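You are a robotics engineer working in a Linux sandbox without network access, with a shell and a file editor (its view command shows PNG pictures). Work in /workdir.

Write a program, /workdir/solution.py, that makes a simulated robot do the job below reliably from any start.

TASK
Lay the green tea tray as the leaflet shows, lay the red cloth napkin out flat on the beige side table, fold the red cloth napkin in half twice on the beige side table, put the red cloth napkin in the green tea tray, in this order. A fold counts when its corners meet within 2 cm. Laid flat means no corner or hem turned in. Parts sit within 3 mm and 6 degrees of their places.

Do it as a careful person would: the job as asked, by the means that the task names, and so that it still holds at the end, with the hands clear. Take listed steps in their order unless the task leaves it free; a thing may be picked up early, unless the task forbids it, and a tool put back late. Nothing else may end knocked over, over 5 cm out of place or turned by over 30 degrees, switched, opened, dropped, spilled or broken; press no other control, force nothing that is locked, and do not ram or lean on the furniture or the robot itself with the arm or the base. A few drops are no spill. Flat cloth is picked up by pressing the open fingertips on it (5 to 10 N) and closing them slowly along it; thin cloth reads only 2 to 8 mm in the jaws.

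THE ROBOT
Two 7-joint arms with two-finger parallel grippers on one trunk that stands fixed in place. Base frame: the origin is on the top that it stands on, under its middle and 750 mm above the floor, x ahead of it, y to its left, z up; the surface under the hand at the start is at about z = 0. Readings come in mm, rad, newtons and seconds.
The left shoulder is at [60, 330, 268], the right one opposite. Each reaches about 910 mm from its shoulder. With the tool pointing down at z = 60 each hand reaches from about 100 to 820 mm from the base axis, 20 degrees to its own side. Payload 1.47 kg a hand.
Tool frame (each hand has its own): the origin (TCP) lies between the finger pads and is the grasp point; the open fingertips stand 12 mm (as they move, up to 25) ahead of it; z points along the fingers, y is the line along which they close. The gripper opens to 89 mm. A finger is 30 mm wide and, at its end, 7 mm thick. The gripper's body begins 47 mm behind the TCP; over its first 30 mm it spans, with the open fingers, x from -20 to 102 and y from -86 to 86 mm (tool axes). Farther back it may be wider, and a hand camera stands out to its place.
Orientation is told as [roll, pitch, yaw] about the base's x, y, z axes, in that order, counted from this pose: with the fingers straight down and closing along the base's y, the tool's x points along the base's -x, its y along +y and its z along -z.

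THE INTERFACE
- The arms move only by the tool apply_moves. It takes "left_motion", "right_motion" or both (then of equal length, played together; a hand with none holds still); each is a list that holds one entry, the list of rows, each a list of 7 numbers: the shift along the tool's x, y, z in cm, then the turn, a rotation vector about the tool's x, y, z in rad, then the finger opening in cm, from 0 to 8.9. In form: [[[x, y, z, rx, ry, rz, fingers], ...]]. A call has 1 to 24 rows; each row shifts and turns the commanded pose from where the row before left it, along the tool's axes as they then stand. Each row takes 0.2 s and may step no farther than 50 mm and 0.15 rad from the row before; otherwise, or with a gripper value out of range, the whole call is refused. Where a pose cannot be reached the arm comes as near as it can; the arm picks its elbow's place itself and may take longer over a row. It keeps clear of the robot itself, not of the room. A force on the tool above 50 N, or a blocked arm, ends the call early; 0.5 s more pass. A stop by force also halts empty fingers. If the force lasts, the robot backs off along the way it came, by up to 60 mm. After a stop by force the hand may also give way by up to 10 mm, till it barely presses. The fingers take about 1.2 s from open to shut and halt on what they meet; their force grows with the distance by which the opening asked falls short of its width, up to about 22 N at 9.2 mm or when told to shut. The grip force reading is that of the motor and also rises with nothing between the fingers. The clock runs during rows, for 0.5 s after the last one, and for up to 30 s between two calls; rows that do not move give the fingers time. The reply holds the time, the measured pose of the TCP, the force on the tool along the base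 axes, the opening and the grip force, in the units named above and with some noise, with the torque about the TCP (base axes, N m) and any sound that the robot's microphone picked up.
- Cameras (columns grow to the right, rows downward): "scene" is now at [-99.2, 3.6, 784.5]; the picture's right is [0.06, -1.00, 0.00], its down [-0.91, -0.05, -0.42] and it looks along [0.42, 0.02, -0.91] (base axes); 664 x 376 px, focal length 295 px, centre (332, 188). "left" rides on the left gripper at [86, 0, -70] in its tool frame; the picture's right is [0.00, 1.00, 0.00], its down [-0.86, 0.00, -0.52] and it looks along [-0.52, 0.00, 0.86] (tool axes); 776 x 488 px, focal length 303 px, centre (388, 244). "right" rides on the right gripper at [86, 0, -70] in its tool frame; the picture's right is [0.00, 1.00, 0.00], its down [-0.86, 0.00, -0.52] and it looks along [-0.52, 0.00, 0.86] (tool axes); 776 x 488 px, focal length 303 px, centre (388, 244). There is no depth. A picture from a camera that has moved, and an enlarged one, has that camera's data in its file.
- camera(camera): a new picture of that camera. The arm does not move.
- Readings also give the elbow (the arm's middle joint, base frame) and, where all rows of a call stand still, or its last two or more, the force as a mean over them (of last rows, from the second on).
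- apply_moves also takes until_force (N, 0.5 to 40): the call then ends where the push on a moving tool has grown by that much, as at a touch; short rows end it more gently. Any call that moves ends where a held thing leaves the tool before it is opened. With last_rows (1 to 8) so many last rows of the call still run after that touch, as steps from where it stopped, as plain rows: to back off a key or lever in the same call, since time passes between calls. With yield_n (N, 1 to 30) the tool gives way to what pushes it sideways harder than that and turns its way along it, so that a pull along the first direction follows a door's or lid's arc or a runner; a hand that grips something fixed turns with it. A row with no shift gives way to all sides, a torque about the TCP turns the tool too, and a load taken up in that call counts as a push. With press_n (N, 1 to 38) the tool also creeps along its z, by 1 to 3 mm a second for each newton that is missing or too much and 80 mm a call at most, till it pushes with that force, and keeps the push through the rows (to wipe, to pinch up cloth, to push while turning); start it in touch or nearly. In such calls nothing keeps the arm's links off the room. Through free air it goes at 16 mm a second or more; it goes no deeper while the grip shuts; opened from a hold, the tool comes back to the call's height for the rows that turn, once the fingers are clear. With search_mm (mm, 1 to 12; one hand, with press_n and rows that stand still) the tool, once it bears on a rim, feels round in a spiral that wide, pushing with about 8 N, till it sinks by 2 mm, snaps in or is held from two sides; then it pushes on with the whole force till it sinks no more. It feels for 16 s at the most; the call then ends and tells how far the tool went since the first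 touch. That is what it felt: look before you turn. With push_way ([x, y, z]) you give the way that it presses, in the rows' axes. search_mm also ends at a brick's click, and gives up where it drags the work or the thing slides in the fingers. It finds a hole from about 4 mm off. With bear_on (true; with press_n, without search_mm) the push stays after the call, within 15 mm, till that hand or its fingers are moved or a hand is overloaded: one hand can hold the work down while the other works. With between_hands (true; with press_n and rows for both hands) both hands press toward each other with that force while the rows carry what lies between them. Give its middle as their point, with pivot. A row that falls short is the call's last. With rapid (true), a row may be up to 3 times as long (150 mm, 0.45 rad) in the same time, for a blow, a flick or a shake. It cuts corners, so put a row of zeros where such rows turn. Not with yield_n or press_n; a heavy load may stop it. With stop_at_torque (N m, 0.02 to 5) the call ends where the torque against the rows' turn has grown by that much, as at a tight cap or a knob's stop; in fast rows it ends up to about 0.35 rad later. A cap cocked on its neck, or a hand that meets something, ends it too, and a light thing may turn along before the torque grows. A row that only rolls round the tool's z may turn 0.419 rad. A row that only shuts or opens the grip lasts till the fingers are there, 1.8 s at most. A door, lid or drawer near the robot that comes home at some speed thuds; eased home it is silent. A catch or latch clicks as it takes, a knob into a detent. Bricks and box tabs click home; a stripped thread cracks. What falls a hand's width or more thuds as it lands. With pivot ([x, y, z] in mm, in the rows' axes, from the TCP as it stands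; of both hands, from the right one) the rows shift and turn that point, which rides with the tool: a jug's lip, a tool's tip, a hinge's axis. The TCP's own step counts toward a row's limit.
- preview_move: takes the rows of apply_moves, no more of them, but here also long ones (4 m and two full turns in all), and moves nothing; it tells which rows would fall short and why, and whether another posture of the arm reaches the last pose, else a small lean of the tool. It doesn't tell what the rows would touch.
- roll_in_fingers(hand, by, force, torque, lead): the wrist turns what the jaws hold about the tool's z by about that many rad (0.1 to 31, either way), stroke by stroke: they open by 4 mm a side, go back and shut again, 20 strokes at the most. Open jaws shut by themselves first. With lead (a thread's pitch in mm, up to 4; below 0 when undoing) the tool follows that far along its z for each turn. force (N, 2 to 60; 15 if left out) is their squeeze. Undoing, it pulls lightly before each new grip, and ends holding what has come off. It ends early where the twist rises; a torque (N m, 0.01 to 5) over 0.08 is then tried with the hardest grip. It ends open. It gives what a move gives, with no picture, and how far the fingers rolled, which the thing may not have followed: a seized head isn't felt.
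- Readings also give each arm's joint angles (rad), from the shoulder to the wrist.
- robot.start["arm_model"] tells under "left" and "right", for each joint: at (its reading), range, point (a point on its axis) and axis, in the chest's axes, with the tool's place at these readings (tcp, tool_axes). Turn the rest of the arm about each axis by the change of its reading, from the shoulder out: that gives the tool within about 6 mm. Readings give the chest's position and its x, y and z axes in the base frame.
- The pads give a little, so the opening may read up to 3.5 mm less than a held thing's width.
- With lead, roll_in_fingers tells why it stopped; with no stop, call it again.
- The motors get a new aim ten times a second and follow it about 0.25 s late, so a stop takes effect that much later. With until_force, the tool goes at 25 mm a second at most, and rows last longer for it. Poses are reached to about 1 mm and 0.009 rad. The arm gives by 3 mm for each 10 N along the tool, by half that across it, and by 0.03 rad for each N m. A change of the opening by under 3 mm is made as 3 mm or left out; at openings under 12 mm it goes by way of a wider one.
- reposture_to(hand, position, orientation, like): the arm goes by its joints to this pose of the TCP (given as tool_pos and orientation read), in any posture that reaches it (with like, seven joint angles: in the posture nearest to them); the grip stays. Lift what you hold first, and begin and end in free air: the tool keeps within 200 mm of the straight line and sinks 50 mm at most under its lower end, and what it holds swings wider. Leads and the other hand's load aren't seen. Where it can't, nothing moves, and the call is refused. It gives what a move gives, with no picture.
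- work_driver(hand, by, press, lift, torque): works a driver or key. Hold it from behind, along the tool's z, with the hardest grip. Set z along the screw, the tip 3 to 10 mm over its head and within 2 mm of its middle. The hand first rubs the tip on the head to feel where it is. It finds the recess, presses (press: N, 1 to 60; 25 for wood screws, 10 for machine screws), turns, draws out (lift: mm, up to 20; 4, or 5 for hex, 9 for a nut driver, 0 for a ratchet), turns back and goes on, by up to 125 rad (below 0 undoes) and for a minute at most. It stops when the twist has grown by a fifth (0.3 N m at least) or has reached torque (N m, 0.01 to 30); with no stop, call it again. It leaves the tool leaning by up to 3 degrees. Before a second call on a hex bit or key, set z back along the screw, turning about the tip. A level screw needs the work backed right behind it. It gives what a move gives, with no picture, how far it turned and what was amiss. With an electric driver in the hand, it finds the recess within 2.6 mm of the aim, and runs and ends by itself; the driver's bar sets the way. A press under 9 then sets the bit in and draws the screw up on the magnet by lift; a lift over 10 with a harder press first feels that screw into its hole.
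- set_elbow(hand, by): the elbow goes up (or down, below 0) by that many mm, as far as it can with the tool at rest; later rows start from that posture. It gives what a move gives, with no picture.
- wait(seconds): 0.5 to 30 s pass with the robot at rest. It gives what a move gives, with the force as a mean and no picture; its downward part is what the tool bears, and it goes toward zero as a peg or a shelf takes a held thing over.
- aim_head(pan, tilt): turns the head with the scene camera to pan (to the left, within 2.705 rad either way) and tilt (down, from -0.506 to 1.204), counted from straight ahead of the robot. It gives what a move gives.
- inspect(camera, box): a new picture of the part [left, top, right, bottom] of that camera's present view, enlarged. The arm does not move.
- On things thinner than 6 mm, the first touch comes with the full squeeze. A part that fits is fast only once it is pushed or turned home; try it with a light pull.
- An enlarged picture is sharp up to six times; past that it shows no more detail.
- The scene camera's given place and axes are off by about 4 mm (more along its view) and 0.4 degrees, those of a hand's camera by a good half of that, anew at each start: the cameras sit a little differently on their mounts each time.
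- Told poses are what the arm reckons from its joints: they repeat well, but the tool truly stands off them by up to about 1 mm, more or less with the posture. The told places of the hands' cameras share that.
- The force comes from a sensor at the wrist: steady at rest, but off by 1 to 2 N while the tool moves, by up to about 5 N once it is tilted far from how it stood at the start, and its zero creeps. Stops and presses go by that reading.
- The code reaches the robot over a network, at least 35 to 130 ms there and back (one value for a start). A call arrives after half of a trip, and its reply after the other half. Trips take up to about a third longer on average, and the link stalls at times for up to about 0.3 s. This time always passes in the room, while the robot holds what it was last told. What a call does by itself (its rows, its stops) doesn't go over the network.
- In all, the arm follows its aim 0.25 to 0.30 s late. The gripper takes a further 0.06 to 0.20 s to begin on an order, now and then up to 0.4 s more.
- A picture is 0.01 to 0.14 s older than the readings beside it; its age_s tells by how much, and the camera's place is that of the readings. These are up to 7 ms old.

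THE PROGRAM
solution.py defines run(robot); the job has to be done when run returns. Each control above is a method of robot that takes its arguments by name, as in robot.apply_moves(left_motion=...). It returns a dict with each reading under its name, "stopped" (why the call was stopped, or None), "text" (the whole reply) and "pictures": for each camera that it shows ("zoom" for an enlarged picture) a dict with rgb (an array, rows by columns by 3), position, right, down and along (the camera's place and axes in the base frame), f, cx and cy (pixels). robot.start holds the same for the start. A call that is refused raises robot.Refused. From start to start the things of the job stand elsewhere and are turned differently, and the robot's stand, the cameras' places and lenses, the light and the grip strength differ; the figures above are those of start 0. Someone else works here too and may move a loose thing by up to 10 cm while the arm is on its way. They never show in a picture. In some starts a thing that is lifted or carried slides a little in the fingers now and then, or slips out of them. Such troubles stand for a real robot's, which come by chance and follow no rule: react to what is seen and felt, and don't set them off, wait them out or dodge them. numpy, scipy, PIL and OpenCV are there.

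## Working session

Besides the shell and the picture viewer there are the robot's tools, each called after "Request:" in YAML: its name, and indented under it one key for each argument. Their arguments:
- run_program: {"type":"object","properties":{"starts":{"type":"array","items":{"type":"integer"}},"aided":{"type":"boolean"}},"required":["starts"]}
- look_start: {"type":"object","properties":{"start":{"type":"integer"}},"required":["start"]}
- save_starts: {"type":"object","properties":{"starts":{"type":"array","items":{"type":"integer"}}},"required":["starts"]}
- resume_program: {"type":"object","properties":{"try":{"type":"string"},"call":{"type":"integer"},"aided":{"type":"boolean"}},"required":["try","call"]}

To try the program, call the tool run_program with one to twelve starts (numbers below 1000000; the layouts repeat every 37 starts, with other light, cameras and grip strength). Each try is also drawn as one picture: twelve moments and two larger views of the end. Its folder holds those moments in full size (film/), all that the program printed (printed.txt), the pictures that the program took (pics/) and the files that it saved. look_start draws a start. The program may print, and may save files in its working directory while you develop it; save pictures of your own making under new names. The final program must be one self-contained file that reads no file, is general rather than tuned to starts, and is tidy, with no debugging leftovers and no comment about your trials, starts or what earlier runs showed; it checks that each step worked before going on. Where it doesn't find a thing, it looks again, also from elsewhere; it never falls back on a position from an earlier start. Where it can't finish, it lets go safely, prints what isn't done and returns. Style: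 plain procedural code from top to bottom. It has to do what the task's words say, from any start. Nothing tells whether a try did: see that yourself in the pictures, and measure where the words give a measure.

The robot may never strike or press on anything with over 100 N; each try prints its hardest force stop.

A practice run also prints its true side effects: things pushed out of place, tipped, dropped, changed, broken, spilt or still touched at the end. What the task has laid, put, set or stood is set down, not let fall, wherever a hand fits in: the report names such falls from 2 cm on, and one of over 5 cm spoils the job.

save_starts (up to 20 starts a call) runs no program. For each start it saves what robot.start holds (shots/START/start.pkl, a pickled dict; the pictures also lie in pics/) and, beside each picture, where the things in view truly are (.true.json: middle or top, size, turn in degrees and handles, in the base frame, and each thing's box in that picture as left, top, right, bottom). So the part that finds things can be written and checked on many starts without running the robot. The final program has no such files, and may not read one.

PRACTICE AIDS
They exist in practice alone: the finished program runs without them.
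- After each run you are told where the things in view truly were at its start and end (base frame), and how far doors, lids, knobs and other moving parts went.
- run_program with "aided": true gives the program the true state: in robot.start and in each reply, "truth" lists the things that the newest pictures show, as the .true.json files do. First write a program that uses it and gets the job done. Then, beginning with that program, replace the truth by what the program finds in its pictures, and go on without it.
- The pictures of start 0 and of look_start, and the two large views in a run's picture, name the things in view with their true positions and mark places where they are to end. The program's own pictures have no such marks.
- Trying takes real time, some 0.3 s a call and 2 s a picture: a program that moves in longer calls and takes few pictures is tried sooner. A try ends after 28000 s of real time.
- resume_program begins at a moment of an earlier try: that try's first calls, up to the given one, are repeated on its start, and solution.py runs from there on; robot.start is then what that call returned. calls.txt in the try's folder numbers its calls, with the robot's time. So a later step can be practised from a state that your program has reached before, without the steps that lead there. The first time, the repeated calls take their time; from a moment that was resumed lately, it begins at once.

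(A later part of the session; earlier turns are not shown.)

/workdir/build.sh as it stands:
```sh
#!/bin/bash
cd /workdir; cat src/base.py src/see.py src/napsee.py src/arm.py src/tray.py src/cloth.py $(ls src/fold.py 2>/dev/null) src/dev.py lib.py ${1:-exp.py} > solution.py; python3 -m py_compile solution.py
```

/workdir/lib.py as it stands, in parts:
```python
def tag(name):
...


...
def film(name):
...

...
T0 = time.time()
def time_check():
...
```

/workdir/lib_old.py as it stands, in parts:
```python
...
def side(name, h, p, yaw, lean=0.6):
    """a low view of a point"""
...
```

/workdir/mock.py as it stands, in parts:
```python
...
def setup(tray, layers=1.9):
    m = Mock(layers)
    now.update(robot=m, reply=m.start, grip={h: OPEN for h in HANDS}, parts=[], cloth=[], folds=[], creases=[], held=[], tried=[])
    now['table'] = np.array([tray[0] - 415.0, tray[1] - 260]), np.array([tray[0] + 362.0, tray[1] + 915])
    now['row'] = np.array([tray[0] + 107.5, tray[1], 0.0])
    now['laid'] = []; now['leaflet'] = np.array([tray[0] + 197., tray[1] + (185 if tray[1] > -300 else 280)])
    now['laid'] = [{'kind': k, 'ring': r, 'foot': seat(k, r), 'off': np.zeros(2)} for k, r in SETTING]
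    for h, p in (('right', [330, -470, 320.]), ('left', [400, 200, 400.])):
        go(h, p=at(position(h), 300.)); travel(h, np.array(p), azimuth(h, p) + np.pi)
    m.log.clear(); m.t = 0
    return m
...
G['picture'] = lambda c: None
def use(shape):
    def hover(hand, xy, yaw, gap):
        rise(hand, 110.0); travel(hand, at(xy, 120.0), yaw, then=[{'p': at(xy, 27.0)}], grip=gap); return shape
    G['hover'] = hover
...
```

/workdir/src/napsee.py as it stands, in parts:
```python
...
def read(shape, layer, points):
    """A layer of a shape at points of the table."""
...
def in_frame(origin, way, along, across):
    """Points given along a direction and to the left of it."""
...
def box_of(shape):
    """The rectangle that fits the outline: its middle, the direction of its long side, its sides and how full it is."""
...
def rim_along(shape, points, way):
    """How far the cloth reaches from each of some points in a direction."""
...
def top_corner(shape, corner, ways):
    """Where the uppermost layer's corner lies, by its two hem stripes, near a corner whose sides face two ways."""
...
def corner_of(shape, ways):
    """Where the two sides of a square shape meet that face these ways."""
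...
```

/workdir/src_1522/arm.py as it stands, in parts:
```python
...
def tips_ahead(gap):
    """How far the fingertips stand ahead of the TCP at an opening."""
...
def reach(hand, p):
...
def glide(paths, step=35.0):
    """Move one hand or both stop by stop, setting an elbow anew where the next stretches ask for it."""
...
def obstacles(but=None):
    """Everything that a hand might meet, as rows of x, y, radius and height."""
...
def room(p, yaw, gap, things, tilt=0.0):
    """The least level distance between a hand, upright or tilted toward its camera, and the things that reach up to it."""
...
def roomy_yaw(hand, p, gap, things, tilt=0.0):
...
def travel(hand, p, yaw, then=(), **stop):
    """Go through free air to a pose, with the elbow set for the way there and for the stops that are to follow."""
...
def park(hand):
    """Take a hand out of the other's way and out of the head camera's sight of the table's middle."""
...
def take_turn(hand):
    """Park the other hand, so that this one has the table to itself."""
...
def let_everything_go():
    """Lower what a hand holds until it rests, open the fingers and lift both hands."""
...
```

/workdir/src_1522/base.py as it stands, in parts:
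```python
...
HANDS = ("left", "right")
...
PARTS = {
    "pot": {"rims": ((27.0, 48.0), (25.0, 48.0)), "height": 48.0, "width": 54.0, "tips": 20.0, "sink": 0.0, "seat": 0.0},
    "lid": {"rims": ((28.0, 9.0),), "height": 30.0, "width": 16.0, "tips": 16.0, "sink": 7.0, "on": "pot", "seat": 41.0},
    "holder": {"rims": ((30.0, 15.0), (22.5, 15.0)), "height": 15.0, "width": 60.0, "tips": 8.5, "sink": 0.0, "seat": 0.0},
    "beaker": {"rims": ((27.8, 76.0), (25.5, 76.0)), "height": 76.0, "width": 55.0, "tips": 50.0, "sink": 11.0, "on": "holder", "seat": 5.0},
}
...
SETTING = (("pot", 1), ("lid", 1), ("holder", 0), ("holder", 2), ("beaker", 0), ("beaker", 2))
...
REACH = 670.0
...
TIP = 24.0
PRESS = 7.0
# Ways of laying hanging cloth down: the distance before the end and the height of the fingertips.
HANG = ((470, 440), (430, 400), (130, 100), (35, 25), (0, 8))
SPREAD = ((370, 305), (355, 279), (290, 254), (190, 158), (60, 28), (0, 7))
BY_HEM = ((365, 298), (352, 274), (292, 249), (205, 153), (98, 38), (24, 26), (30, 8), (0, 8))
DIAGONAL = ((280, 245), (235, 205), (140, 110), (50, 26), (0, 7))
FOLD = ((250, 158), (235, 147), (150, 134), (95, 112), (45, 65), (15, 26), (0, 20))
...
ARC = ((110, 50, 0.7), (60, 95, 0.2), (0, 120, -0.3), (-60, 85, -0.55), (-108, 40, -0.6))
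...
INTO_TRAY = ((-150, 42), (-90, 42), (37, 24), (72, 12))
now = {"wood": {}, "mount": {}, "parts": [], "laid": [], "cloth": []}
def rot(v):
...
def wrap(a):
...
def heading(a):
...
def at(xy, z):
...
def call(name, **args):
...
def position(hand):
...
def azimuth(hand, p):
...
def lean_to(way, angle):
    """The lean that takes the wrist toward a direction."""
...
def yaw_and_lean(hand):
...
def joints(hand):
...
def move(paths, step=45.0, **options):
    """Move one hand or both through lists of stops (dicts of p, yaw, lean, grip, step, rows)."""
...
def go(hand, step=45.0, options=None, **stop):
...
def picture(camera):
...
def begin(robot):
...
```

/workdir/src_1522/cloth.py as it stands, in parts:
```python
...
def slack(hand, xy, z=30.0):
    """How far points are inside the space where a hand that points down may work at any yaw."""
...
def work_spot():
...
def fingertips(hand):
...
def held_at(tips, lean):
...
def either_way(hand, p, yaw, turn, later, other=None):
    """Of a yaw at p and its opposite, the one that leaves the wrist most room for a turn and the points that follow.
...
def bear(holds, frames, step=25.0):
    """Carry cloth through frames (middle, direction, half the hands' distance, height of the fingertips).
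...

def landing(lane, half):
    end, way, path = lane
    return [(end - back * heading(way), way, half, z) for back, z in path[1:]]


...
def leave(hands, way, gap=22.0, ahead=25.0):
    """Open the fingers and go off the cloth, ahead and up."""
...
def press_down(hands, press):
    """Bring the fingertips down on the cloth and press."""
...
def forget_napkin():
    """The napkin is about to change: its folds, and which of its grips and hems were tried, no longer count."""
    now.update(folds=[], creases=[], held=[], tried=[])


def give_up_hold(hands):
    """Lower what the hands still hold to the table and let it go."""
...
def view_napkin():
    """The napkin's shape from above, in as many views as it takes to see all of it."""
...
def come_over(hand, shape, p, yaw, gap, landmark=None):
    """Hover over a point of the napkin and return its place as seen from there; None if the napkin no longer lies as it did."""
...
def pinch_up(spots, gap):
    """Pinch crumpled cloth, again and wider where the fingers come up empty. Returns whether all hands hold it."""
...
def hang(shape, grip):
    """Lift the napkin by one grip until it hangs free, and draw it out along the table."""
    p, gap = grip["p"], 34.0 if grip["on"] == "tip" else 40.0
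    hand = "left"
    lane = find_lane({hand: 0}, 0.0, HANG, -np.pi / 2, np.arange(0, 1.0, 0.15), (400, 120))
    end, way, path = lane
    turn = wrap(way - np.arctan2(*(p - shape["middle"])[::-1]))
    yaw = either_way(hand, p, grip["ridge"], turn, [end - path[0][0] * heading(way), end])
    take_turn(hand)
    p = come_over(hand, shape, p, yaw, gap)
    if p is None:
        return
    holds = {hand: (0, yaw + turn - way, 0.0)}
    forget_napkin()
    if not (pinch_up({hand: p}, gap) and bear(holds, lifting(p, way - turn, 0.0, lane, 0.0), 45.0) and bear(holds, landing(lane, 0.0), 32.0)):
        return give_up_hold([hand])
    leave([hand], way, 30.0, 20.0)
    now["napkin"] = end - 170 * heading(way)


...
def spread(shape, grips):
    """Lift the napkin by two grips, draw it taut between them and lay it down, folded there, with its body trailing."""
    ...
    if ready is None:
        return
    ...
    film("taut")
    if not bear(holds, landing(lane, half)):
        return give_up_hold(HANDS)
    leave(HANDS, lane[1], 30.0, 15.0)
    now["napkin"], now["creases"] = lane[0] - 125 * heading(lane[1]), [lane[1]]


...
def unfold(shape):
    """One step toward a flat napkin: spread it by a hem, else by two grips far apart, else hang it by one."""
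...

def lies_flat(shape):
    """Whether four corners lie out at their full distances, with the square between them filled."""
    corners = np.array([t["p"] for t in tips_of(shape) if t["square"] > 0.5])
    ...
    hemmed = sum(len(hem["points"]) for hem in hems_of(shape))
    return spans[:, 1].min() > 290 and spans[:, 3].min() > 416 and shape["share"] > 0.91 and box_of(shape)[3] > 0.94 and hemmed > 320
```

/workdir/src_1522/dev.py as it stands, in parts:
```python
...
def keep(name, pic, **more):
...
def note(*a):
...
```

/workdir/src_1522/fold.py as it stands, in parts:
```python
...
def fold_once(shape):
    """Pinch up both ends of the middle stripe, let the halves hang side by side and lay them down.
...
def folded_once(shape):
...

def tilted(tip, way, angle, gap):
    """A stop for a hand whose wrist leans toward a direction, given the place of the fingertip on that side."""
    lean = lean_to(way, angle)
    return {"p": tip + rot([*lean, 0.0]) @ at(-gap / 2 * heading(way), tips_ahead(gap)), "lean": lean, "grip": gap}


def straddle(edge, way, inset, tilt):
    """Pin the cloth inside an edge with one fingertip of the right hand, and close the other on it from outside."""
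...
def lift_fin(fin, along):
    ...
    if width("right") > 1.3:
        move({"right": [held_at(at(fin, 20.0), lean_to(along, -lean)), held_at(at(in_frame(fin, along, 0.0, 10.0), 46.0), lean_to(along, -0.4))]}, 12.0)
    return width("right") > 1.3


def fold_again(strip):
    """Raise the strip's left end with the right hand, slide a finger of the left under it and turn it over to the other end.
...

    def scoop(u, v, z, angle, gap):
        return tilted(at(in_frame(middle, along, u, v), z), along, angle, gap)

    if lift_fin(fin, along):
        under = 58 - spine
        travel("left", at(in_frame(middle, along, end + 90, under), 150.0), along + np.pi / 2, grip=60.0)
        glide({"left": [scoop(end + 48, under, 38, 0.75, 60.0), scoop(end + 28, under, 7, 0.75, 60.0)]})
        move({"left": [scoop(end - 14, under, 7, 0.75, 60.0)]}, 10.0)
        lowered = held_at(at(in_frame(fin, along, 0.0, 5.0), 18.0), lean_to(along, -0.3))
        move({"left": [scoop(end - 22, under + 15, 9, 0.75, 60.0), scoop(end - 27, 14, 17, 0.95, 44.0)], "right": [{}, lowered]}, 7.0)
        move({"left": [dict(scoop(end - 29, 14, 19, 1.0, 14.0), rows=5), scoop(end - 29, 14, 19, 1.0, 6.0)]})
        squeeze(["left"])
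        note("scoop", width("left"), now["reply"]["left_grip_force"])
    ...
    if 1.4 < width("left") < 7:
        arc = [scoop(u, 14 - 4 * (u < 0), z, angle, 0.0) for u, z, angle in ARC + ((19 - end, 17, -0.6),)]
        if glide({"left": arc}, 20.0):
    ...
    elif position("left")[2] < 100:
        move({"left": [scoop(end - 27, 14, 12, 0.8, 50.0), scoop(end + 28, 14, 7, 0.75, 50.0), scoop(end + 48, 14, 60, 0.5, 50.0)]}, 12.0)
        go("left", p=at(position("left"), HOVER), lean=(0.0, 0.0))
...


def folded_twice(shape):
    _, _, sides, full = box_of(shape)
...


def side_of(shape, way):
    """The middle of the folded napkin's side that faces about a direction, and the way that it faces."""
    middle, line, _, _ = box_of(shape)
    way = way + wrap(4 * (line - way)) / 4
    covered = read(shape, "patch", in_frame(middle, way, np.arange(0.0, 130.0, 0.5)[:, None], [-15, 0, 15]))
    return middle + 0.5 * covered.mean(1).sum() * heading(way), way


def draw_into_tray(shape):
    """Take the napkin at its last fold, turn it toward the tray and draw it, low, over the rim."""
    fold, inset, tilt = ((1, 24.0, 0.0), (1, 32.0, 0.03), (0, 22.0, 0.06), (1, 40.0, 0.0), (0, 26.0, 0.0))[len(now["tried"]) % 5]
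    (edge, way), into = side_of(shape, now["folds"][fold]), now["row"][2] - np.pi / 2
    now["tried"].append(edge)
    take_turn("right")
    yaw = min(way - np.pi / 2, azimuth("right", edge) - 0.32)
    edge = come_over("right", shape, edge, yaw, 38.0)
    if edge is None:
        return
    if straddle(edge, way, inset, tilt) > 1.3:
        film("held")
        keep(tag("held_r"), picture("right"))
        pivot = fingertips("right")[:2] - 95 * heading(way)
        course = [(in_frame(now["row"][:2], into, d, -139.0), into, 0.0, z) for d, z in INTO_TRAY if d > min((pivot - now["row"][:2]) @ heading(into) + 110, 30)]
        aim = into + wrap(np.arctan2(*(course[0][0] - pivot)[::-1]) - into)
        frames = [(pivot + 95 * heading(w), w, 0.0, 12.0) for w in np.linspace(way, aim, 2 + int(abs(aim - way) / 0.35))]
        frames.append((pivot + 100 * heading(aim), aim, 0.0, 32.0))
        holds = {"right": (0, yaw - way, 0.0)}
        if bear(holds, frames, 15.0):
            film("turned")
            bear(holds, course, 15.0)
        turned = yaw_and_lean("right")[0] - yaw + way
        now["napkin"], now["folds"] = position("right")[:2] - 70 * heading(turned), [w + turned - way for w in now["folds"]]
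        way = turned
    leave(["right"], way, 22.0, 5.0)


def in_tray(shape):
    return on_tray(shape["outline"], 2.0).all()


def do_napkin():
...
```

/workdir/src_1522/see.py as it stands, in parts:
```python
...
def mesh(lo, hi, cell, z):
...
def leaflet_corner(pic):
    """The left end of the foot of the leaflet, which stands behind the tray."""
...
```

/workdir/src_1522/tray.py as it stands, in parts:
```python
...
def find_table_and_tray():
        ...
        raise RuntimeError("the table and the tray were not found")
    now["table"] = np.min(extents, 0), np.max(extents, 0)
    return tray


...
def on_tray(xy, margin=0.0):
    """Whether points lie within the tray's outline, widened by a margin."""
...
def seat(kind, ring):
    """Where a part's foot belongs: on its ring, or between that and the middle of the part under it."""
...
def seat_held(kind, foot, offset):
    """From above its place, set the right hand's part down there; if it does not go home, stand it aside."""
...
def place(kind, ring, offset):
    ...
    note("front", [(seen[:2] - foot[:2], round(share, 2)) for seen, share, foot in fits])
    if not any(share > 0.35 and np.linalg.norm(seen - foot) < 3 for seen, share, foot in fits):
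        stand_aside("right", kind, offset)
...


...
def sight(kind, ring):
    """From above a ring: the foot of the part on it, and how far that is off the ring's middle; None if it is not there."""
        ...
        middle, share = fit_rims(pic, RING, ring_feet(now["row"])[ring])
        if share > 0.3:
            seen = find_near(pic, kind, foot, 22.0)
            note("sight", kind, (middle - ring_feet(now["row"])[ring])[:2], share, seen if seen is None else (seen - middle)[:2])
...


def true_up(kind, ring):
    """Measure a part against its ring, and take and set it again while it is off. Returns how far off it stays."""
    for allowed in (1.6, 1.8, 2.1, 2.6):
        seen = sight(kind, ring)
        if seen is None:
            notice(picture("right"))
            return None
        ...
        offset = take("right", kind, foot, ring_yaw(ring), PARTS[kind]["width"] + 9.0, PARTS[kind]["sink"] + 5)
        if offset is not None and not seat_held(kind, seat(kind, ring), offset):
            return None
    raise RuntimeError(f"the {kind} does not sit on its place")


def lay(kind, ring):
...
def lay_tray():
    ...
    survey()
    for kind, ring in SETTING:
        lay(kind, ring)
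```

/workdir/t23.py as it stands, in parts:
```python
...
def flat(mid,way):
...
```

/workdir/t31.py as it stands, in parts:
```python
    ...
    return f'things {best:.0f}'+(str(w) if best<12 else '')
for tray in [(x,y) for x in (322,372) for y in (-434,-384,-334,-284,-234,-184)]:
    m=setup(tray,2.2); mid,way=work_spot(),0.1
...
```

```bash
cd /workdir && cat > edit1.py <<'E'
import re
def sub(path, old, new, count=1):
    s = open(path).read()
    assert s.count(old) >= 1, (path, old)
    assert count != 1 or s.count(old) == 1, (path, old, s.count(old))
    open(path, 'w').write(s.replace(old, new))
B, T, C, F, N = ('src/%s.py' % n for n in ('base', 'tray', 'cloth', 'fold', 'napsee'))
# A, B
sub(T, '''    now["table"] = np.min(extents, 0), np.max(extents, 0)
''', '''    now["table"] = np.min(extents + [tray - 260], 0), np.max(extents, 0)
''')
sub(T, 'share > 0.35 and np.linalg.norm(seen - foot) < 3', 'share > 0.55 and np.linalg.norm(seen - foot) < 3')
sub(T, '        if share > 0.3:\n', '        if share > 0.4:\n')
sub(T, '''    for allowed in (1.6, 1.8, 2.1, 2.6):
        seen = sight(kind, ring)
        if seen is None:
''', '''    misses = 0
    for allowed in (1.6, 1.8, 2.1, 2.6):
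        seen = sight(kind, ring)
        if seen is None or misses > 1:
''')
sub(T, '''        if offset is not None and not seat_held(kind, seat(kind, ring), offset):
''', '''        misses += offset is None
        if offset is not None and not seat_held(kind, seat(kind, ring), offset):
''')
sub(T, '''    for kind, ring in SETTING:
        lay(kind, ring)
''', '''    for kind, ring in SETTING:
        lay(kind, ring)


def parts_astray():
    """Look at the top part on each ring once more; returns the kinds that are not on their places."""
    sights = [(kind, sight(kind, ring)) for kind, ring in SETTING if "on" in PARTS[kind]]
    return [kind for kind, seen in sights if seen is None or np.linalg.norm(seen[1]) > 3.0]
''')
# F
sub(B, 'HANG = ((470, 440), (430, 400), (130, 100), (35, 25), (0, 8))', 'HANG = ((470, 440), (430, 400), (130, 100), (0, 38), (24, 10))')
sub(B, '(190, 158), (60, 28), (0, 7))', '(190, 158), (70, 44), (20, 34), (0, 7))')
sub(B, '(140, 110), (50, 26), (0, 7))', '(140, 110), (65, 42), (20, 34), (0, 7))')
sub(C, '''def landing(lane, half):
    end, way, path = lane
    return [(end - back * heading(way), way, half, z) for back, z in path[1:]]
''', '''def landing(lane, half, inward=0.0):
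    """Frames that lay cloth down a lane. In the last the hands may come inward, so that the tips beside them lie out flat."""
    end, way, path = lane
    return [(end - back * heading(way), way, half - inward * (back == 0), z) for back, z in path[1:]]
''')
sub(C, 'leave([hand], way, 30.0, 20.0)', 'leave([hand], way, 30.0, 0.0)')
sub(C, '''    if not bear(holds, landing(lane, half)):
        return give_up_hold(HANDS)
    leave(HANDS, lane[1], 30.0, 15.0)''', '''    if not bear(holds, landing(lane, half, 16.0)):
        return give_up_hold(HANDS)
    leave(HANDS, lane[1], 30.0, 15.0)''')
sub(C, 'now.update(folds=[], creases=[], held=[], tried=[])', 'now.update(folds=[], creases=[], held=[], tried=[], stroked=[])')
sub(C, '''def lies_flat(shape):
''', '''def worst_corner(shape):
    """Of a napkin that fills its square: the corner whose tip falls shortest, the way in from it, and by how much."""
    corners = []
    for way in box_of(shape)[1] + np.arange(4) * np.pi / 2:
        corner, out = corner_of(shape, (way, way + np.pi / 2)), way + np.pi / 4
        corners.append((corner, out + np.pi, 40 - rim_along(shape, [corner - 40 * heading(out)], out)[0]))
    return max(corners, key=lambda c: c[2])


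def stroke_corner(shape, corner, way, short):
    """Smooth a curled tip: draw the corner back a little, open one finger over the tip and push it out again.

    Returns whether a hand could get at it.
    """
    p = corner + (short + 28) * heading(way)
    hand = max(HANDS, key=lambda h: slack(h, p))
    if slack(hand, p) < 0 or any(np.linalg.norm(corner - q) < 25 for q in now["stroked"]):
        return False
    note("STROKE", corner, short, hand)
    now["stroked"].append(corner)
    take_turn(hand)
    p = come_over(hand, shape, p, either_way(hand, p, way + np.pi / 2, 0.0, [p]), 12.0)
    if p is not None:
        move({hand: [{"p": at(p, position(hand)[2])}, {"p": at(p, 52.0), "step": 25}]})
        press_down([hand], 5.0)
        strokes = ((10, 12.0, 2), (-3, 38.0, 5), (-3, 38.0, 2), (-13, 38.0, 2))
        move({hand: [{"p": position(hand) + at(d * heading(way), 0.0), "grip": gap, "rows": rows} for d, gap, rows in strokes]}, press_n=5.0)
        move({hand: [{"p": position(hand) + [0, 0, 20], "step": 10}, {"p": position(hand) + [0, 0, 90]}]})
    return True


def lies_flat(shape):
''')
sub(C, ' and spans[:, 3].min() > 416 and shape["share"] > 0.91 and box_of(shape)[3] > 0.94 and hemmed > 320', ' and spans[:, 3].min() > 416 and hemmed > 320')
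sub(C, '"""Whether four corners lie out at their full distances, with the square between them filled."""', '"""Whether four corners lie out at their full distances, with the hems between them in sight."""')
sub(C, 'def worst_corner(shape):', '''def fills_square(shape):
    return shape["share"] > 0.91 and box_of(shape)[3] > 0.94


def worst_corner(shape):''')
# C
sub(F, '''def tilted(tip, way, angle, gap):
    """A stop for a hand whose wrist leans toward a direction, given the place of the fingertip on that side."""
    lean = lean_to(way, angle)
    return {"p": tip + rot([*lean, 0.0]) @ at(-gap / 2 * heading(way), tips_ahead(gap)), "lean": lean, "grip": gap}
''', '''def tilted(tip, way, angle, gap, roll=0.0):
    """A stop for a hand whose wrist leans toward a direction, given the place of the fingertip on that side."""
    lean = lean_to(way, angle)
    return {"p": tip + rot([*lean, 0.0]) @ at(-gap / 2 * heading(way + roll), tips_ahead(gap)), "lean": lean, "grip": gap}
''')
sub(F, '0.0, 10.0), 46.0)', '0.0, 10.0), 50.0)')
sub(F, '''    def scoop(u, v, z, angle, gap):
        return tilted(at(in_frame(middle, along, u, v), z), along, angle, gap)
''', '''    def scoop(u, v, z, angle, gap, roll=0.0):
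        return dict(tilted(at(in_frame(middle, along, u, v), z), along, angle, gap, roll), yaw=along + np.pi / 2 + roll)
''')
sub(F, '''        under = 58 - spine
        travel("left", at(in_frame(middle, along, end + 90, under), 150.0), along + np.pi / 2, grip=60.0)
        glide({"left": [scoop(end + 48, under, 38, 0.75, 60.0), scoop(end + 28, under, 7, 0.75, 60.0)]})
        move({"left": [scoop(end - 14, under, 7, 0.75, 60.0)]}, 10.0)
        lowered = held_at(at(in_frame(fin, along, 0.0, 5.0), 18.0), lean_to(along, -0.3))
        move({"left": [scoop(end - 22, under + 15, 9, 0.75, 60.0), scoop(end - 27, 14, 17, 0.95, 44.0)], "right": [{}, lowered]}, 7.0)
        move({"left": [dict(scoop(end - 29, 14, 19, 1.0, 14.0), rows=5), scoop(end - 29, 14, 19, 1.0, 6.0)]})
''', '''        under, roll = 44 - spine, -0.45
        travel("left", at(in_frame(middle, along, end + 90, under + 14), 150.0), along + np.pi / 2 + roll, grip=60.0)
        glide({"left": [scoop(end + 48, under, 42, 0.75, 60.0, roll), scoop(end + 28, under, 11.3, 0.75, 60.0, roll)]})
        move({"left": [scoop(end - 18, under, 11.3, 0.75, 60.0, roll)]}, 10.0)
        lowered = held_at(at(in_frame(fin, along, 0.0, 5.0), 18.0), lean_to(along, -0.3))
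        move({"left": [scoop(end - 23, under + 29, 9, 0.75, 60.0), scoop(end - 27, 10, 17, 0.95, 44.0)], "right": [{}, lowered]}, 7.0)
        move({"left": [dict(scoop(end - 29, 10, 19, 1.0, 14.0), rows=5), scoop(end - 29, 10, 19, 1.0, 6.0)]})
''')
sub(F, 'scoop(u, 14 - 4 * (u < 0), z, angle, 0.0) for u, z, angle in ARC + ((19 - end, 17, -0.6),)', 'scoop(u, 10 - 7 * (u < 0), z, angle, 0.0) for u, z, angle in ARC + ((25 - end, 17, -0.6),)')
sub(F, 'scoop(end - 27, 14, 12, 0.8, 50.0), scoop(end + 28, 14, 7, 0.75, 50.0), scoop(end + 48, 14, 60, 0.5, 50.0)', 'scoop(end - 27, 10, 12, 0.8, 50.0), scoop(end + 28, 10, 7, 0.75, 50.0), scoop(end + 48, 10, 60, 0.5, 50.0)')
# D, E
s = open(F).read()
i = s.index('def folded_twice(shape):')
s = s[:i] + '''def side_of(shape, way):
    """The middle of the folded napkin's side that faces about a direction, and the way that it faces."""
    middle, line, _, _ = box_of(shape)
    way = way + wrap(4 * (line - way)) / 4
    return middle + rim_along(shape, in_frame(middle, way, 0.0, [-15, 0, 15]), way).mean() * heading(way), way


def folded_twice(shape):
    """Whether the napkin is a quarter of its square, with its top corner over the others."""
    _, _, sides, full = box_of(shape)
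    if len(now["folds"]) != 2 or sides[1] < 140 or sides[0] > 170 or full < 0.91:
        return False
    ways = [side_of(shape, way + np.pi)[1] for way in now["folds"]]
    corner = corner_of(shape, ways)
    note("  lag", corner - top_corner(shape, corner, ways))
    return np.linalg.norm(corner - top_corner(shape, corner, ways)) < 17


def draw_into_tray(shape):
    """Take the napkin at its last fold, turn it toward the tray and draw it, low, over the rim.

    Returns whether that was still worth a try.
    """
    if len(now["tried"]) > 4:
        return False
    note("CARRY", VARIANT)
    edge, way = side_of(shape, now["folds"][1])
    inset = (18.0, 21.0)[VARIANT] + 5 * len(now["tried"])
    now["tried"].append(edge)
    take_turn("right")
    sight("beaker", 2)
    into, yaw = now["row"][2] - np.pi / 2, min(way - np.pi / 2, azimuth("right", edge) - 0.32)
    edge = come_over("right", shape, edge, yaw, 38.0)
    if edge is None:
        return True
    if VARIANT:
        move({"right": [{"p": at(edge - 8 * heading(way), 70.0), "grip": 6.0}, {"p": at(edge - 8 * heading(way), 48.0)}]})
        press_down(["right"], 7.0)
        go("right", p=position("right") + [0, 0, 25], step=12)
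    if straddle(edge, way, inset, 0.0) > 1.3:
        film("held")
        keep(tag("held_r"), picture("right"))
        pivot = fingertips("right")[:2] - 95 * heading(way)
        course = [(in_frame(now["row"][:2], into, d, -139.0), into, 0.0, z) for d, z in INTO_TRAY if d > min((pivot - now["row"][:2]) @ heading(into) + 110, 30)]
        aim = into + wrap(np.arctan2(*(course[0][0] - pivot)[::-1]) - into)
        frames = [(pivot + 95 * heading(w), w, 0.0, 12.0) for w in np.linspace(way, aim, 2 + int(abs(aim - way) / 0.35))]
        frames.append((pivot + 100 * heading(aim), aim, 0.0, 32.0))
        holds = {"right": (0, yaw - way, 0.0)}
        if bear(holds, frames, 15.0):
            film("turned")
            bear(holds, course, 15.0)
        turned = yaw_and_lean("right")[0] - yaw + way
        now["napkin"], now["folds"] = position("right")[:2] - 70 * heading(turned), [w + turned - way for w in now["folds"]]
        way = turned
    leave(["right"], way, 22.0, 5.0)
    return True


def take_out(shape):
    """Lift a napkin that lies badly in or on the tray, and lay it back on the table."""
    things, end = obstacles(), work_spot()
    spots = mesh(shape["middle"] - 100, shape["middle"] + 100, 12.0, 0.0)[..., :2].reshape(-1, 2)

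    def merit(p):
        cover = read(shape, "patch", p + 26 * heading(np.arange(8) * np.pi / 4).T).mean()
        free = min(room(at(p, 22.0), 0.0, 44.0, things), reach("right", p) - 225, REACH - reach("right", p), 12)
        return 40 * cover + free + 0.03 * p[1] - 20 * sum(np.linalg.norm(p - q) < 25 for q in now["tried"])

    p = max(spots, key=merit)
    note("TAKE OUT", p, merit(p))
    now["tried"].append(p)
    take_turn("right")
    yaw = roomy_yaw("right", at(p, 22.0), 44.0, things)
    p = come_over("right", shape, p, yaw, 34.0)
    if p is None:
        return
    way = np.arctan2(*(end - p)[::-1])
    frames = [(p + share * (end - p), way, 0.0, z) for share, z in ((0.0, 330.0), (0.45, 330.0), (0.95, 110.0), (1.1, 10.0))]
    if not (pinch_up({"right": p}, 34.0) and bear({"right": (0, yaw - way, 0.0)}, frames)):
        return give_up_hold(["right"])
    forget_napkin()
    leave(["right"], way, 30.0, 0.0)
    now["napkin"] = end - 60 * heading(way)


def napkin_step(shape):
    """Take the step that is due for a napkin that lies like this."""
    if on_tray(shape["outline"], 10.0).mean() > 0.1 and on_tray(shape["middle"], 90.0):
        return take_out(shape)
    if (folded_twice(shape) and draw_into_tray(shape)) or (folded_once(shape) and fold_again(shape)):
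        return
    if fills_square(shape):
        corner, way, short = worst_corner(shape)
        note("  short", short, corner)
        if short < now["leeway"] and lies_flat(shape) and fold_once(shape):
            return
        now["leeway"] += 0.8
        if 8 < short < 14 and stroke_corner(shape, corner, way, short):
            return
    unfold(shape)


def do_napkin():
    """Look at the napkin and take the step that is due, until it lies folded in the tray."""
    now["napkin"] = np.mean(now["cloth"], 0) if now["cloth"] else work_spot()
    for hand in HANDS[::-1]:
        park(hand)
    call("aim_head", pan=0.0, tilt=1.1)
    now.update(leaflet=leaflet_corner(picture("scene")), cloth=[], leeway=9.5)
    forget_napkin()
    for _ in range(STEPS):
        time_check()
        try:
            shape = view_napkin()
            if on_tray(shape["outline"], 2.0).all() and folded_twice(shape):
                return
            napkin_step(shape)
        except RuntimeError as trouble:
            print("Starting this step afresh:", trouble)
            let_everything_go()
    raise RuntimeError("the napkin would not come to lie folded in the tray")
'''
open(F, 'w').write(s)
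sub(B, 'PRESS = 7.0\n', 'PRESS = 7.0\nSTEPS = 40\n')
E
python3 edit1.py && cat > whole.py <<'E'
LIMIT = 52
VARIANT = 0


def run(robot):
    global VARIANT
    VARIANT = int(round(robot.start["left_tool_pos"][0] * 10)) % 2
    begin(robot)
    try:
        lay_tray()
        note("TRAY DONE", round((time.time() - T0) / 60, 1))
        do_napkin()
        note("NAPKIN DONE", parts_astray())
        park("right")
    except Exception as e:
        import traceback
        print("FAILED", traceback.format_exc() if not isinstance(e, RuntimeError) else e)
    note("END", round((time.time() - T0) / 60, 1))
E
./build.sh whole.py && sed -i "s/creases=\[\], held=\[\], tried=\[\])/creases=[], held=[], tried=[], stroked=[], leeway=9.5)/" mock.py && sed -i "s/^def use(shape):/G['sight'] = lambda k, r: travel('right', at(seat(k, r) - 45 * tool(ring_yaw(r))[:, 0], HOVER + 15), ring_yaw(r))\ndef use(shape):/" mock.py && timeout 500 python3 t31.py 2>&1 | cut -c1-200
```

```text
(322, -434) 
   fold1 True [400.  21.] -0.4 250 free 7 lies -3 room 22 arms 50 wall 41 joint 0.35 t 29 things 48
   fold2 True arms 23 wall 22 joint 0.15 t 41 things 83
   carry [-31.  -2.] [3.14 4.71] arms 161 wall 20 joint 0.13 t 42 things 11('r', [377, -506, 114, 26], [430, -513, 31, 85])
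(322, -384) 
   fold1 True [400.  21.] -0.4 250 free 6 lies -3 room 22 arms 50 wall 39 joint 0.35 t 29 things 48
   fold2 True arms 23 wall 67 joint 0.15 t 41 things 62
   carry [-32.  -2.] [-3.14 -1.57] arms 210 wall 68 joint 0.13 t 43 things 11('r', [377, -456, 114, 26], [430, -463, 31, 85])
(322, -334) 
   fold1 True [388.  55.] -0.3 250 free 1 lies -8 room 30 arms 53 wall 71 joint 0.26 t 29 things 42
   fold2 True arms 23 wall 118 joint 0.16 t 41 things 47
   carry [-31.  -2.] [3.14 4.71] arms 236 wall 126 joint 0.12 t 43 things 11('r', [377, -406, 114, 26], [430, -413, 31, 85])
(322, -284) 
   fold1 True [398. 165.] -0.3 250 free 7 lies 19 room 1 arms 53 wall 148 joint 0.25 t 30 things 38
   fold2 True arms 23 wall 146 joint 0.06 t 41 things 69
   carry [-32.  -2.] [-3.14 -1.57] arms 171 wall 171 joint 0.13 t 45 things 11('r', [377, -356, 114, 26], [430, -363, 31, 85])
(322, -234) 
   fold1 True [398. 165.] -0.3 250 free 6 lies -9 room 1 arms 53 wall 197 joint 0.25 t 30 things 38
   fold2 True arms 23 wall 196 joint 0.06 t 42 things 54
   carry [-32.  -2.] [3.14 4.71] arms 227 wall 220 joint 0.12 t 44 things 9('r', [490, 35, 114, 26], [526, 41, 5, 100])
(322, -184) 
   fold1 True [366. 199.] -0.2 205 free 5 lies -10 room -0 arms 55 wall 253 joint 0.24 t 29 things 45
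   fold2 True arms 23 wall 238 joint 0.05 t 42 things 45
   carry [-32.  -2.] [3.14 4.71] arms 189 wall 225 joint 0.11 t 43 things 11('r', [377, -256, 114, 26], [430, -263, 31, 85])
(372, -434) 
   fold1 True [398.  25.] -0.3 250 free 3 lies 32 room 44 arms 53 wall 36 joint 0.32 t 29 things 81
   fold2 True arms 24 wall 18 joint 0.10 t 41 things 106
   carry [-32.  -2.] [3.14 4.71] arms 158 wall 30 joint -6.07 t 55 things -55('r', [214, -309, 17, 55], [214, -309, 6, 20])
(372, -384) 
   fold1 True [398.  45.] -0.3 250 free 5 lies 32 room 37 arms 53 wall 31 joint 0.28 t 29 things 85
   fold2 True arms 23 wall 66 joint 0.14 t 41 things 83
   carry [-31.  -2.] [3.14 4.71] arms 187 wall 78 joint 0.26 t 42 things 11('r', [427, -456, 114, 26], [480, -463, 31, 85])
(372, -334) 
   fold1 True [408. 105.] -0.3 250 free 8 lies 22 room 21 arms 53 wall 87 joint 0.27 t 29 things 76
   fold2 True arms 23 wall 106 joint 0.13 t 42 things 91
   carry [-31.  -2.] [-3.14 -1.57] arms 177 wall 121 joint 0.26 t 42 things 11('r', [427, -406, 114, 26], [480, -413, 31, 85])
(372, -284) 
   fold1 True [418. 135.] -0.3 250 free 25 lies 25 room 16 arms 53 wall 143 joint 0.29 t 29 things 61
   fold2 True arms 24 wall 152 joint 0.08 t 41 things 77
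   carry [-31.  -2.] [-3.14 -1.57] arms 196 wall 164 joint 0.25 t 42 things 11('r', [427, -356, 114, 26], [480, -363, 31, 85])
(372, -234) 
   fold1 True [408. 165.] -0.3 250 free 19 lies 8 room 4 arms 53 wall 198 joint 0.27 t 29 things 71
   fold2 True arms 23 wall 195 joint 0.08 t 42 things 65
   carry [-32.  -2.] [3.14 4.71] arms 225 wall 217 joint 0.26 t 42 things 11('r', [427, -306, 114, 26], [480, -313, 31, 85])
(372, -184) 
   fold1 True [398. 185.] -0.3 250 free 1 lies -17 room -4 arms 53 wall 249 joint 0.25 t 30 things 60
   fold2 True arms 24 wall 240 joint 0.07 t 42 things 42
   carry [-31.  -2.] [3.14 4.71] arms 220 wall 268 joint 0.30 t 41 things 11('r', [427, -256, 114, 26], [480, -263, 31, 85])
```

```bash
cd /workdir && sed -e 's/for x in (322,372) for y in (-434,-384,-334,-284,-234,-184)/for x in (372,) for y in (-434,)/' t31.py > t44.py && cat >> t44.py <<'E'
for s in m.log[:110:2]: print(s['right'][1].round(), s['right'][0].round(2))
E
python3 t44.py | cut -c1-150
```

```text
(372, -434) 
   fold1 True [398.  25.] -0.3 250 free 3 lies 32 room 44 arms 53 wall 36 joint 0.32 t 29 things 81
   fold2 True arms 24 wall 18 joint 0.10 t 41 things 106
   carry [-32.  -2.] [3.14 4.71] arms 158 wall 30 joint -6.07 t 55 things -55('r', [214, -309, 17, 55], [214, -309, 6, 20])
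[ 330. -470.  320.] [-0.28 -0.6  -0.14  2.31 -0.08  1.43  2.65]
[ 330. -470.  320.] [-0.28 -0.6  -0.14  2.31 -0.08  1.43  2.65]
[ 330. -470.  320.] [-0.28 -0.6  -0.14  2.31 -0.08  1.43  2.65]
[ 330. -470.  320.] [-0.28 -0.6  -0.14  2.31 -0.08  1.43  2.65]
[ 335. -468.  315.] [-0.24 -0.6  -0.16  2.32 -0.09  1.42  2.53]
[ 344. -464.  305.] [-0.17 -0.58 -0.2   2.33 -0.12  1.38  2.29]
[ 353. -459.  295.] [-0.1  -0.56 -0.24  2.35 -0.14  1.35  2.06]
[ 362. -455.  285.] [-0.03 -0.55 -0.29  2.36 -0.16  1.32  1.82]
[ 371. -451.  275.] [ 0.03 -0.53 -0.33  2.37 -0.18  1.28  1.57]
[ 380. -447.  265.] [ 0.1  -0.51 -0.38  2.37 -0.19  1.25  1.33]
[ 389. -442.  255.] [ 0.17 -0.48 -0.42  2.38 -0.21  1.21  1.08]
[ 398. -438.  245.] [ 0.23 -0.46 -0.47  2.38 -0.22  1.18  0.83]
[ 407. -434.  235.] [ 0.3  -0.43 -0.52  2.38 -0.23  1.14  0.58]
[ 416. -430.  225.] [ 0.37 -0.4  -0.58  2.38 -0.24  1.11  0.32]
[ 425. -426.  215.] [ 0.43 -0.37 -0.63  2.38 -0.25  1.08  0.05]
[ 434. -421.  205.] [ 0.5  -0.34 -0.69  2.37 -0.24  1.04 -0.21]
[ 443. -417.  195.] [ 0.56 -0.3  -0.74  2.37 -0.24  1.01 -0.49]
[ 452. -413.  185.] [ 0.63 -0.26 -0.8   2.36 -0.22  0.97 -0.77]
[ 461. -409.  175.] [ 0.69 -0.21 -0.86  2.35 -0.19  0.94 -1.06]
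[ 470. -404.  165.] [ 0.76 -0.16 -0.92  2.34 -0.15  0.91 -1.36]
[ 480. -400.  155.] [ 0.81 -0.09 -0.97  2.32 -0.09  0.87 -1.67]
[ 463. -315.  148.] [ 0.9  -0.16 -0.85  2.4  -0.16  0.85 -1.67]
[ 447. -230.  141.] [ 1.02 -0.15 -0.76  2.43 -0.13  0.83 -1.73]
[ 431. -145.  134.] [ 1.14 -0.06 -0.68  2.39 -0.05  0.8  -1.84]
[414. -60. 127.] [ 1.24  0.07 -0.59  2.28  0.06  0.8  -1.99]
[398.  25. 120.] [ 1.29  0.23 -0.5   2.11  0.16  0.83 -2.15]
[398.  24.  53.] [ 1.25  0.37 -0.45  2.15  0.27  0.67 -2.22]
[398.  24.  47.] [ 1.25  0.39 -0.44  2.16  0.28  0.65 -2.23]
[398.  24.  42.] [ 1.24  0.4  -0.44  2.16  0.29  0.64 -2.24]
[398.  24.  36.] [ 1.24  0.41 -0.43  2.16  0.3   0.63 -2.24]
[398.  24.  30.] [ 1.23  0.43 -0.42  2.16  0.31  0.62 -2.25]
[398.  24.  25.] [ 1.23  0.44 -0.42  2.16  0.32  0.6  -2.26]
[398.  24.  25.] [ 1.23  0.44 -0.42  2.16  0.32  0.6  -2.26]
[398.  24.  25.] [ 1.23  0.44 -0.42  2.16  0.32  0.6  -2.26]
[397.  23.  25.] [ 1.23  0.44 -0.42  2.16  0.32  0.6  -2.26]
[397.  21.  25.] [ 1.23  0.43 -0.42  2.17  0.31  0.6  -2.26]
[396.  18.  25.] [ 1.23  0.42 -0.42  2.18  0.31  0.6  -2.26]
[395.  16.  26.] [ 1.23  0.42 -0.42  2.19  0.31  0.59 -2.26]
[393.  11.  26.] [ 1.23  0.41 -0.43  2.21  0.31  0.58 -2.27]
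[393.  11.  26.] [ 1.23  0.41 -0.43  2.21  0.31  0.58 -2.27]
[403.   6.  36.] [ 1.24  0.39 -0.46  2.19  0.31  0.62 -2.18]
[421.  -3.  36.] [ 1.24  0.42 -0.5   2.16  0.35  0.63 -2.03]
[436. -18.  36.] [ 1.24  0.44 -0.55  2.16  0.39  0.64 -1.88]
[448. -35.  36.] [ 1.24  0.45 -0.6   2.16  0.42  0.65 -1.72]
[457. -53.  36.] [ 1.25  0.45 -0.64  2.17  0.46  0.65 -1.57]
[459. -74.  36.] [ 1.27  0.44 -0.7   2.21  0.48  0.64 -1.41]
[458. -94.  36.] [ 1.3   0.43 -0.76  2.25  0.51  0.63 -1.25]
[ 454. -115.   36.] [ 1.34  0.41 -0.82  2.3   0.53  0.62 -1.08]
[ 443. -132.   36.] [ 1.4   0.38 -0.9   2.37  0.54  0.59 -0.89]
[ 430. -148.   36.] [ 1.48  0.34 -0.98  2.44  0.54  0.57 -0.7 ]
[ 414. -161.   36.] [ 1.59  0.3  -1.09  2.51  0.54  0.54 -0.48]
[ 395. -169.   36.] [ 1.74  0.26 -1.22  2.59  0.51  0.51 -0.24]
[ 375. -173.   36.] [ 1.77  0.08 -1.27  2.68  0.18  0.44  0.23]
[ 354. -174.   36.] [ 1.89  0.04 -1.39  2.73  0.1   0.41  0.54]
[ 353. -179.   56.] [ 1.88  0.03 -1.4   2.68  0.09  0.47  0.53]
```

```bash
cd /workdir && python3 - <<'E'
import json,glob,numpy as np
np.set_printoptions(precision=2,suppress=True,linewidth=170)
for d in sorted(glob.glob('runs/077_*')):
    log=open(d+'/log.txt').read().split('\n')
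    ts=[int(l.split()[0]) for l in log if ' turned ' in l]
    if not ts: continue
    J=[json.loads(l) for l in open(d+'/joints.txt')]
    print(d)
    rows=[j for j in J if ts[0]-18<j[1]<ts[0]+12]
    for j in rows[::4]: print('  ',j[0][:5],j[1],np.array(j[8]).round(),np.array(j[10]),np.array(j[11]).round())
E
python3 t44.py | tail -n +5 >/dev/null; sed -i 's/m.log\[:110:2\]/m.log[110:170:2]/' t44.py; python3 t44.py | cut -c1-150
```

```text
runs/077_start15
   apply 944.1 [450.  78.  27.] [ 0.53  0.61  0.31  1.84 -0.27  0.73 -2.06] [ 233. -211.  479.]
   apply 949.6 [525.  28.  37.] [ 0.55  0.64  0.12  1.73 -0.11  0.78 -1.34] [ 240. -211.  473.]
   apply 954.6 [506. -86.  36.] [ 0.66  0.43 -0.16  2.08  0.12  0.64 -0.35] [ 199. -233.  513.]
   apply 959.6 [392. -98.  36.] [ 0.97  0.17 -0.35  2.49  0.13  0.49  1.05] [ 131. -258.  548.]
   apply 966.9 [ 341. -371.   48.] [ 0.58 -0.31 -0.83  2.88 -0.47  0.52  0.18] [  34. -393.  558.]
runs/077_start16
   apply 898.9 [438.   7.  28.] [ 0.47  0.45  0.26  2.09 -0.2   0.63 -2.27] [ 209. -239.  509.]
   apply 904.5 [516. -35.  36.] [ 0.5   0.51  0.07  1.94 -0.06  0.69 -1.55] [ 224. -235.  497.]
   apply 909.8 [ 509. -150.   35.] [ 0.6   0.37 -0.22  2.19  0.15  0.59 -0.58] [ 193. -253.  523.]
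   apply 915.0 [ 396. -172.   36.] [ 0.85  0.08 -0.41  2.61  0.08  0.46  0.83] [ 123. -290.  556.]
   apply 922.7 [ 342. -472.   48.] [ 0.52 -0.23 -1.06  2.78 -0.42  0.51 -0.15] [  46. -390.  559.]
runs/077_start17
   apply 822.2 [376. 170.  28.] [ 0.73  0.69  0.33  1.71 -0.3   0.79 -1.73] [ 217. -168.  462.]
   apply 826.9 [405. 158.  36.] [ 0.73  0.69  0.26  1.67 -0.24  0.81 -1.48] [ 218. -169.  463.]
   apply 831.9 [444.  42.  36.] [ 0.77  0.49  0.    1.98 -0.01  0.67 -0.43] [ 193. -202.  502.]
   apply 836.9 [339. -17.  36.] [ 1.09  0.21 -0.24  2.44  0.1   0.51  0.95] [ 122. -238.  544.]
   apply 842.7 [290. -94.  66.] [ 1.07 -0.15 -0.28  2.74 -0.1   0.55  0.86] [  76. -332.  565.]
   apply 849.9 [ 290. -262.  130.] [ 0.69 -0.8  -0.45  2.94 -0.38  0.98  0.58] [ -62. -459.  507.]
runs/077_start21
   apply 749.1 [421. 148.  27.] [ 0.69  0.71  0.28  1.67 -0.25  0.81 -1.77] [ 228. -173.  458.]
   apply 754.3 [486.  84.  36.] [ 0.69  0.66  0.09  1.7  -0.08  0.79 -1.04] [ 227. -186.  468.]
   apply 759.3 [440. -26.  36.] [ 0.87  0.38 -0.19  2.18  0.13  0.6   0.07] [ 168. -218.  522.]
   apply 764.0 [346. -31.  56.] [ 1.15  0.14 -0.34  2.44  0.08  0.57  1.25] [ 113. -254.  551.]
   apply 772.2 [ 290. -355.   36.] [ 0.48 -0.47 -0.81  3.04 -0.69  0.55  0.34] [ -11. -410.  546.]
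runs/077_start22
   apply 795.1 [459.  52.  27.] [ 0.77  0.56 -0.01  1.89  0.01  0.7  -2.38] [ 204. -190.  488.]
   apply 799.9 [515.  34.  36.] [ 0.78  0.62 -0.12  1.75  0.1   0.77 -1.89] [ 216. -184.  475.]
   apply 804.6 [548. -75.  36.] [ 0.88  0.58 -0.43  1.9   0.34  0.73 -0.95] [ 205. -190.  487.]
   apply 809.4 [ 452. -137.   36.] [ 1.24  0.34 -0.76  2.36  0.43  0.58  0.22] [ 137. -216.  532.]
   repos 814.3 [ 393. -117.   56.] [ 1.07  0.09 -0.5   2.52  0.09  0.55  1.21] [ 117. -278.  556.]
   apply 823.0 [ 291. -457.   36.] [ 0.4  -0.43 -1.11  2.93 -0.79  0.56  0.04] [ -15. -413.  544.]
runs/077_start33
   apply 695.3 [443.  12.  27.] [ 0.88  0.46 -0.15  2.07  0.12  0.62 -2.51] [ 178. -199.  508.]
   apply 700.3 [522. -29.  36.] [ 0.9   0.56 -0.35  1.89  0.28  0.73 -1.77] [ 197. -185.  489.]
   apply 705.4 [ 516. -146.   36.] [ 1.02  0.47 -0.65  2.15  0.47  0.66 -0.79] [ 176. -201.  510.]
   repos 710.6 [ 429. -176.   35.] [ 1.06  0.19 -0.63  2.51  0.23  0.49  0.37] [ 135. -261.  548.]
   apply 717.1 [ 341. -343.   67.] [ 0.73 -0.46 -0.9   2.87 -0.61  0.66  0.38] [  13. -428.  545.]
   apply 724.4 [ 340. -511.  130.] [ 0.45 -0.59 -1.03  2.63 -0.62  0.94 -0.08] [ -46. -432.  527.]
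runs/077_start35
   apply 949.3 [435.   7.  27.] [ 0.35  0.48  0.4   2.07 -0.33  0.68 -2.17] [ 221. -250.  505.]
   apply 954.6 [492. -14.  36.] [ 0.37  0.51  0.28  1.97 -0.21  0.69 -1.72] [ 230. -249.  499.]
   apply 959.4 [ 523. -125.   37.] [ 0.4   0.41  0.02  2.1  -0.01  0.63 -0.76] [ 213. -264.  515.]
   apply 964.1 [ 424. -183.   35.] [ 0.58  0.14 -0.19  2.53  0.04  0.48  0.48] [ 141. -288.  551.]
   apply 970.1 [ 341. -344.   66.] [ 0.4  -0.35 -0.52  2.89 -0.32  0.58  0.19] [  16. -377.  559.]
   apply 977.5 [ 342. -511.  130.] [ 0.21 -0.42 -0.79  2.64 -0.4   0.85 -0.26] [ -17. -385.  550.]
runs/077_start7
   apply 690.9 [462.  63.  27.] [ 0.43  0.62  0.38  1.85 -0.32  0.73 -2.16] [ 242. -225.  479.]
   apply 697.1 [544.  19.  37.] [ 0.48  0.67  0.18  1.68 -0.15  0.81 -1.43] [ 254. -220.  465.]
   apply 702.0 [531. -98.  36.] [ 0.58  0.47 -0.12  2.02  0.09  0.66 -0.4 ] [ 213. -238.  506.]
   apply 706.8 [ 414. -113.   36.] [ 0.9   0.2  -0.34  2.45  0.13  0.5   1.  ] [ 140. -257.  545.]
   apply 714.4 [ 342. -421.   49.] [ 0.48 -0.28 -0.89  2.85 -0.45  0.52  0.  ] [  36. -389.  559.]
(372, -434) 
   fold1 True [398.  25.] -0.3 250 free 3 lies 32 room 44 arms 53 wall 36 joint 0.32 t 29 things 81
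   fold2 True arms 24 wall 18 joint 0.10 t 41 things 106
   carry [-32.  -2.] [3.14 4.71] arms 158 wall 30 joint -6.07 t 55 things -55('r', [214, -309, 17, 55], [214, -309, 6, 20])
[ 350. -205.   59.] [ 1.84  0.01 -1.44  2.71  0.05  0.46  0.45]
[ 347. -232.   61.] [ 1.8  -0.   -1.48  2.73  0.01  0.45  0.38]
[ 344. -258.   64.] [ 1.76 -0.02 -1.52  2.75 -0.03  0.44  0.3 ]
[ 341. -284.   66.] [ 1.71 -0.03 -1.57  2.76 -0.08  0.43  0.22]
[ 341. -314.   66.] [ 1.66 -0.04 -1.62  2.77 -0.11  0.42  0.15]
[ 340. -344.   66.] [ 1.61 -0.05 -1.67  2.77 -0.15  0.42  0.07]
[ 340. -372.   62.] [ 1.55 -0.05 -1.73  2.78 -0.19  0.4   0.01]
[ 340. -400.   58.] [ 1.5  -0.06 -1.78  2.77 -0.22  0.4  -0.06]
[ 340. -429.   54.] [ 1.1  -0.54 -1.32  3.29 -0.19  0.34 -0.  ]
[ 340. -457.   50.] [-4.24 -4.56  4.35  3.92  7.45  8.54  4.11]
[ 340. -480.   45.] [-5.14 -4.15  4.56  2.66  8.01  8.42  4.85]
[ 340. -491.   41.] [-5.18 -4.15  4.57  2.65  8.03  8.41  4.83]
[ 340. -495.   40.] [-5.2  -4.14  4.57  2.64  8.04  8.41  4.68]
[ 340. -496.   40.] [-5.2  -4.12  4.56  2.64  8.05  8.43  4.41]
[ 340. -496.   39.] [-5.21 -4.1   4.56  2.64  8.06  8.46  4.13]
[ 340. -497.   39.] [-5.22 -4.07  4.55  2.64  8.07  8.48  3.85]
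[ 340. -497.   39.] [-5.23 -4.05  4.55  2.64  8.09  8.5   3.58]
[ 340. -498.   39.] [-5.24 -4.02  4.54  2.64  8.1   8.53  3.31]
[ 340. -498.   39.] [-5.24 -3.99  4.53  2.64  8.12  8.56  3.03]
[ 340. -499.   39.] [-5.25 -3.96  4.53  2.64  8.14  8.59  2.76]
[ 340. -499.   38.] [-5.26 -3.92  4.52  2.64  8.16  8.62  2.49]
[ 340. -500.   38.] [-5.27 -3.89  4.51  2.64  8.19  8.65  2.23]
[ 340. -500.   38.] [-5.28 -3.85  4.5   2.65  8.21  8.68  1.96]
[ 340. -501.   38.] [-5.3  -3.8   4.49  2.65  8.25  8.72  1.7 ]
[ 340. -501.   38.] [-5.31 -3.76  4.47  2.65  8.28  8.76  1.44]
[ 340. -502.   38.] [-5.33 -3.71  4.46  2.66  8.33  8.8   1.19]
[ 340. -502.   37.] [-5.35 -3.66  4.44  2.67  8.38  8.84  0.94]
[ 340. -503.   37.] [-5.37 -3.61  4.42  2.68  8.43  8.88  0.7 ]
[ 340. -503.   37.] [-5.4  -3.56  4.4   2.69  8.5   8.92  0.46]
[ 340. -504.   37.] [-5.44 -3.51  4.38  2.7   8.57  8.95  0.23]
```

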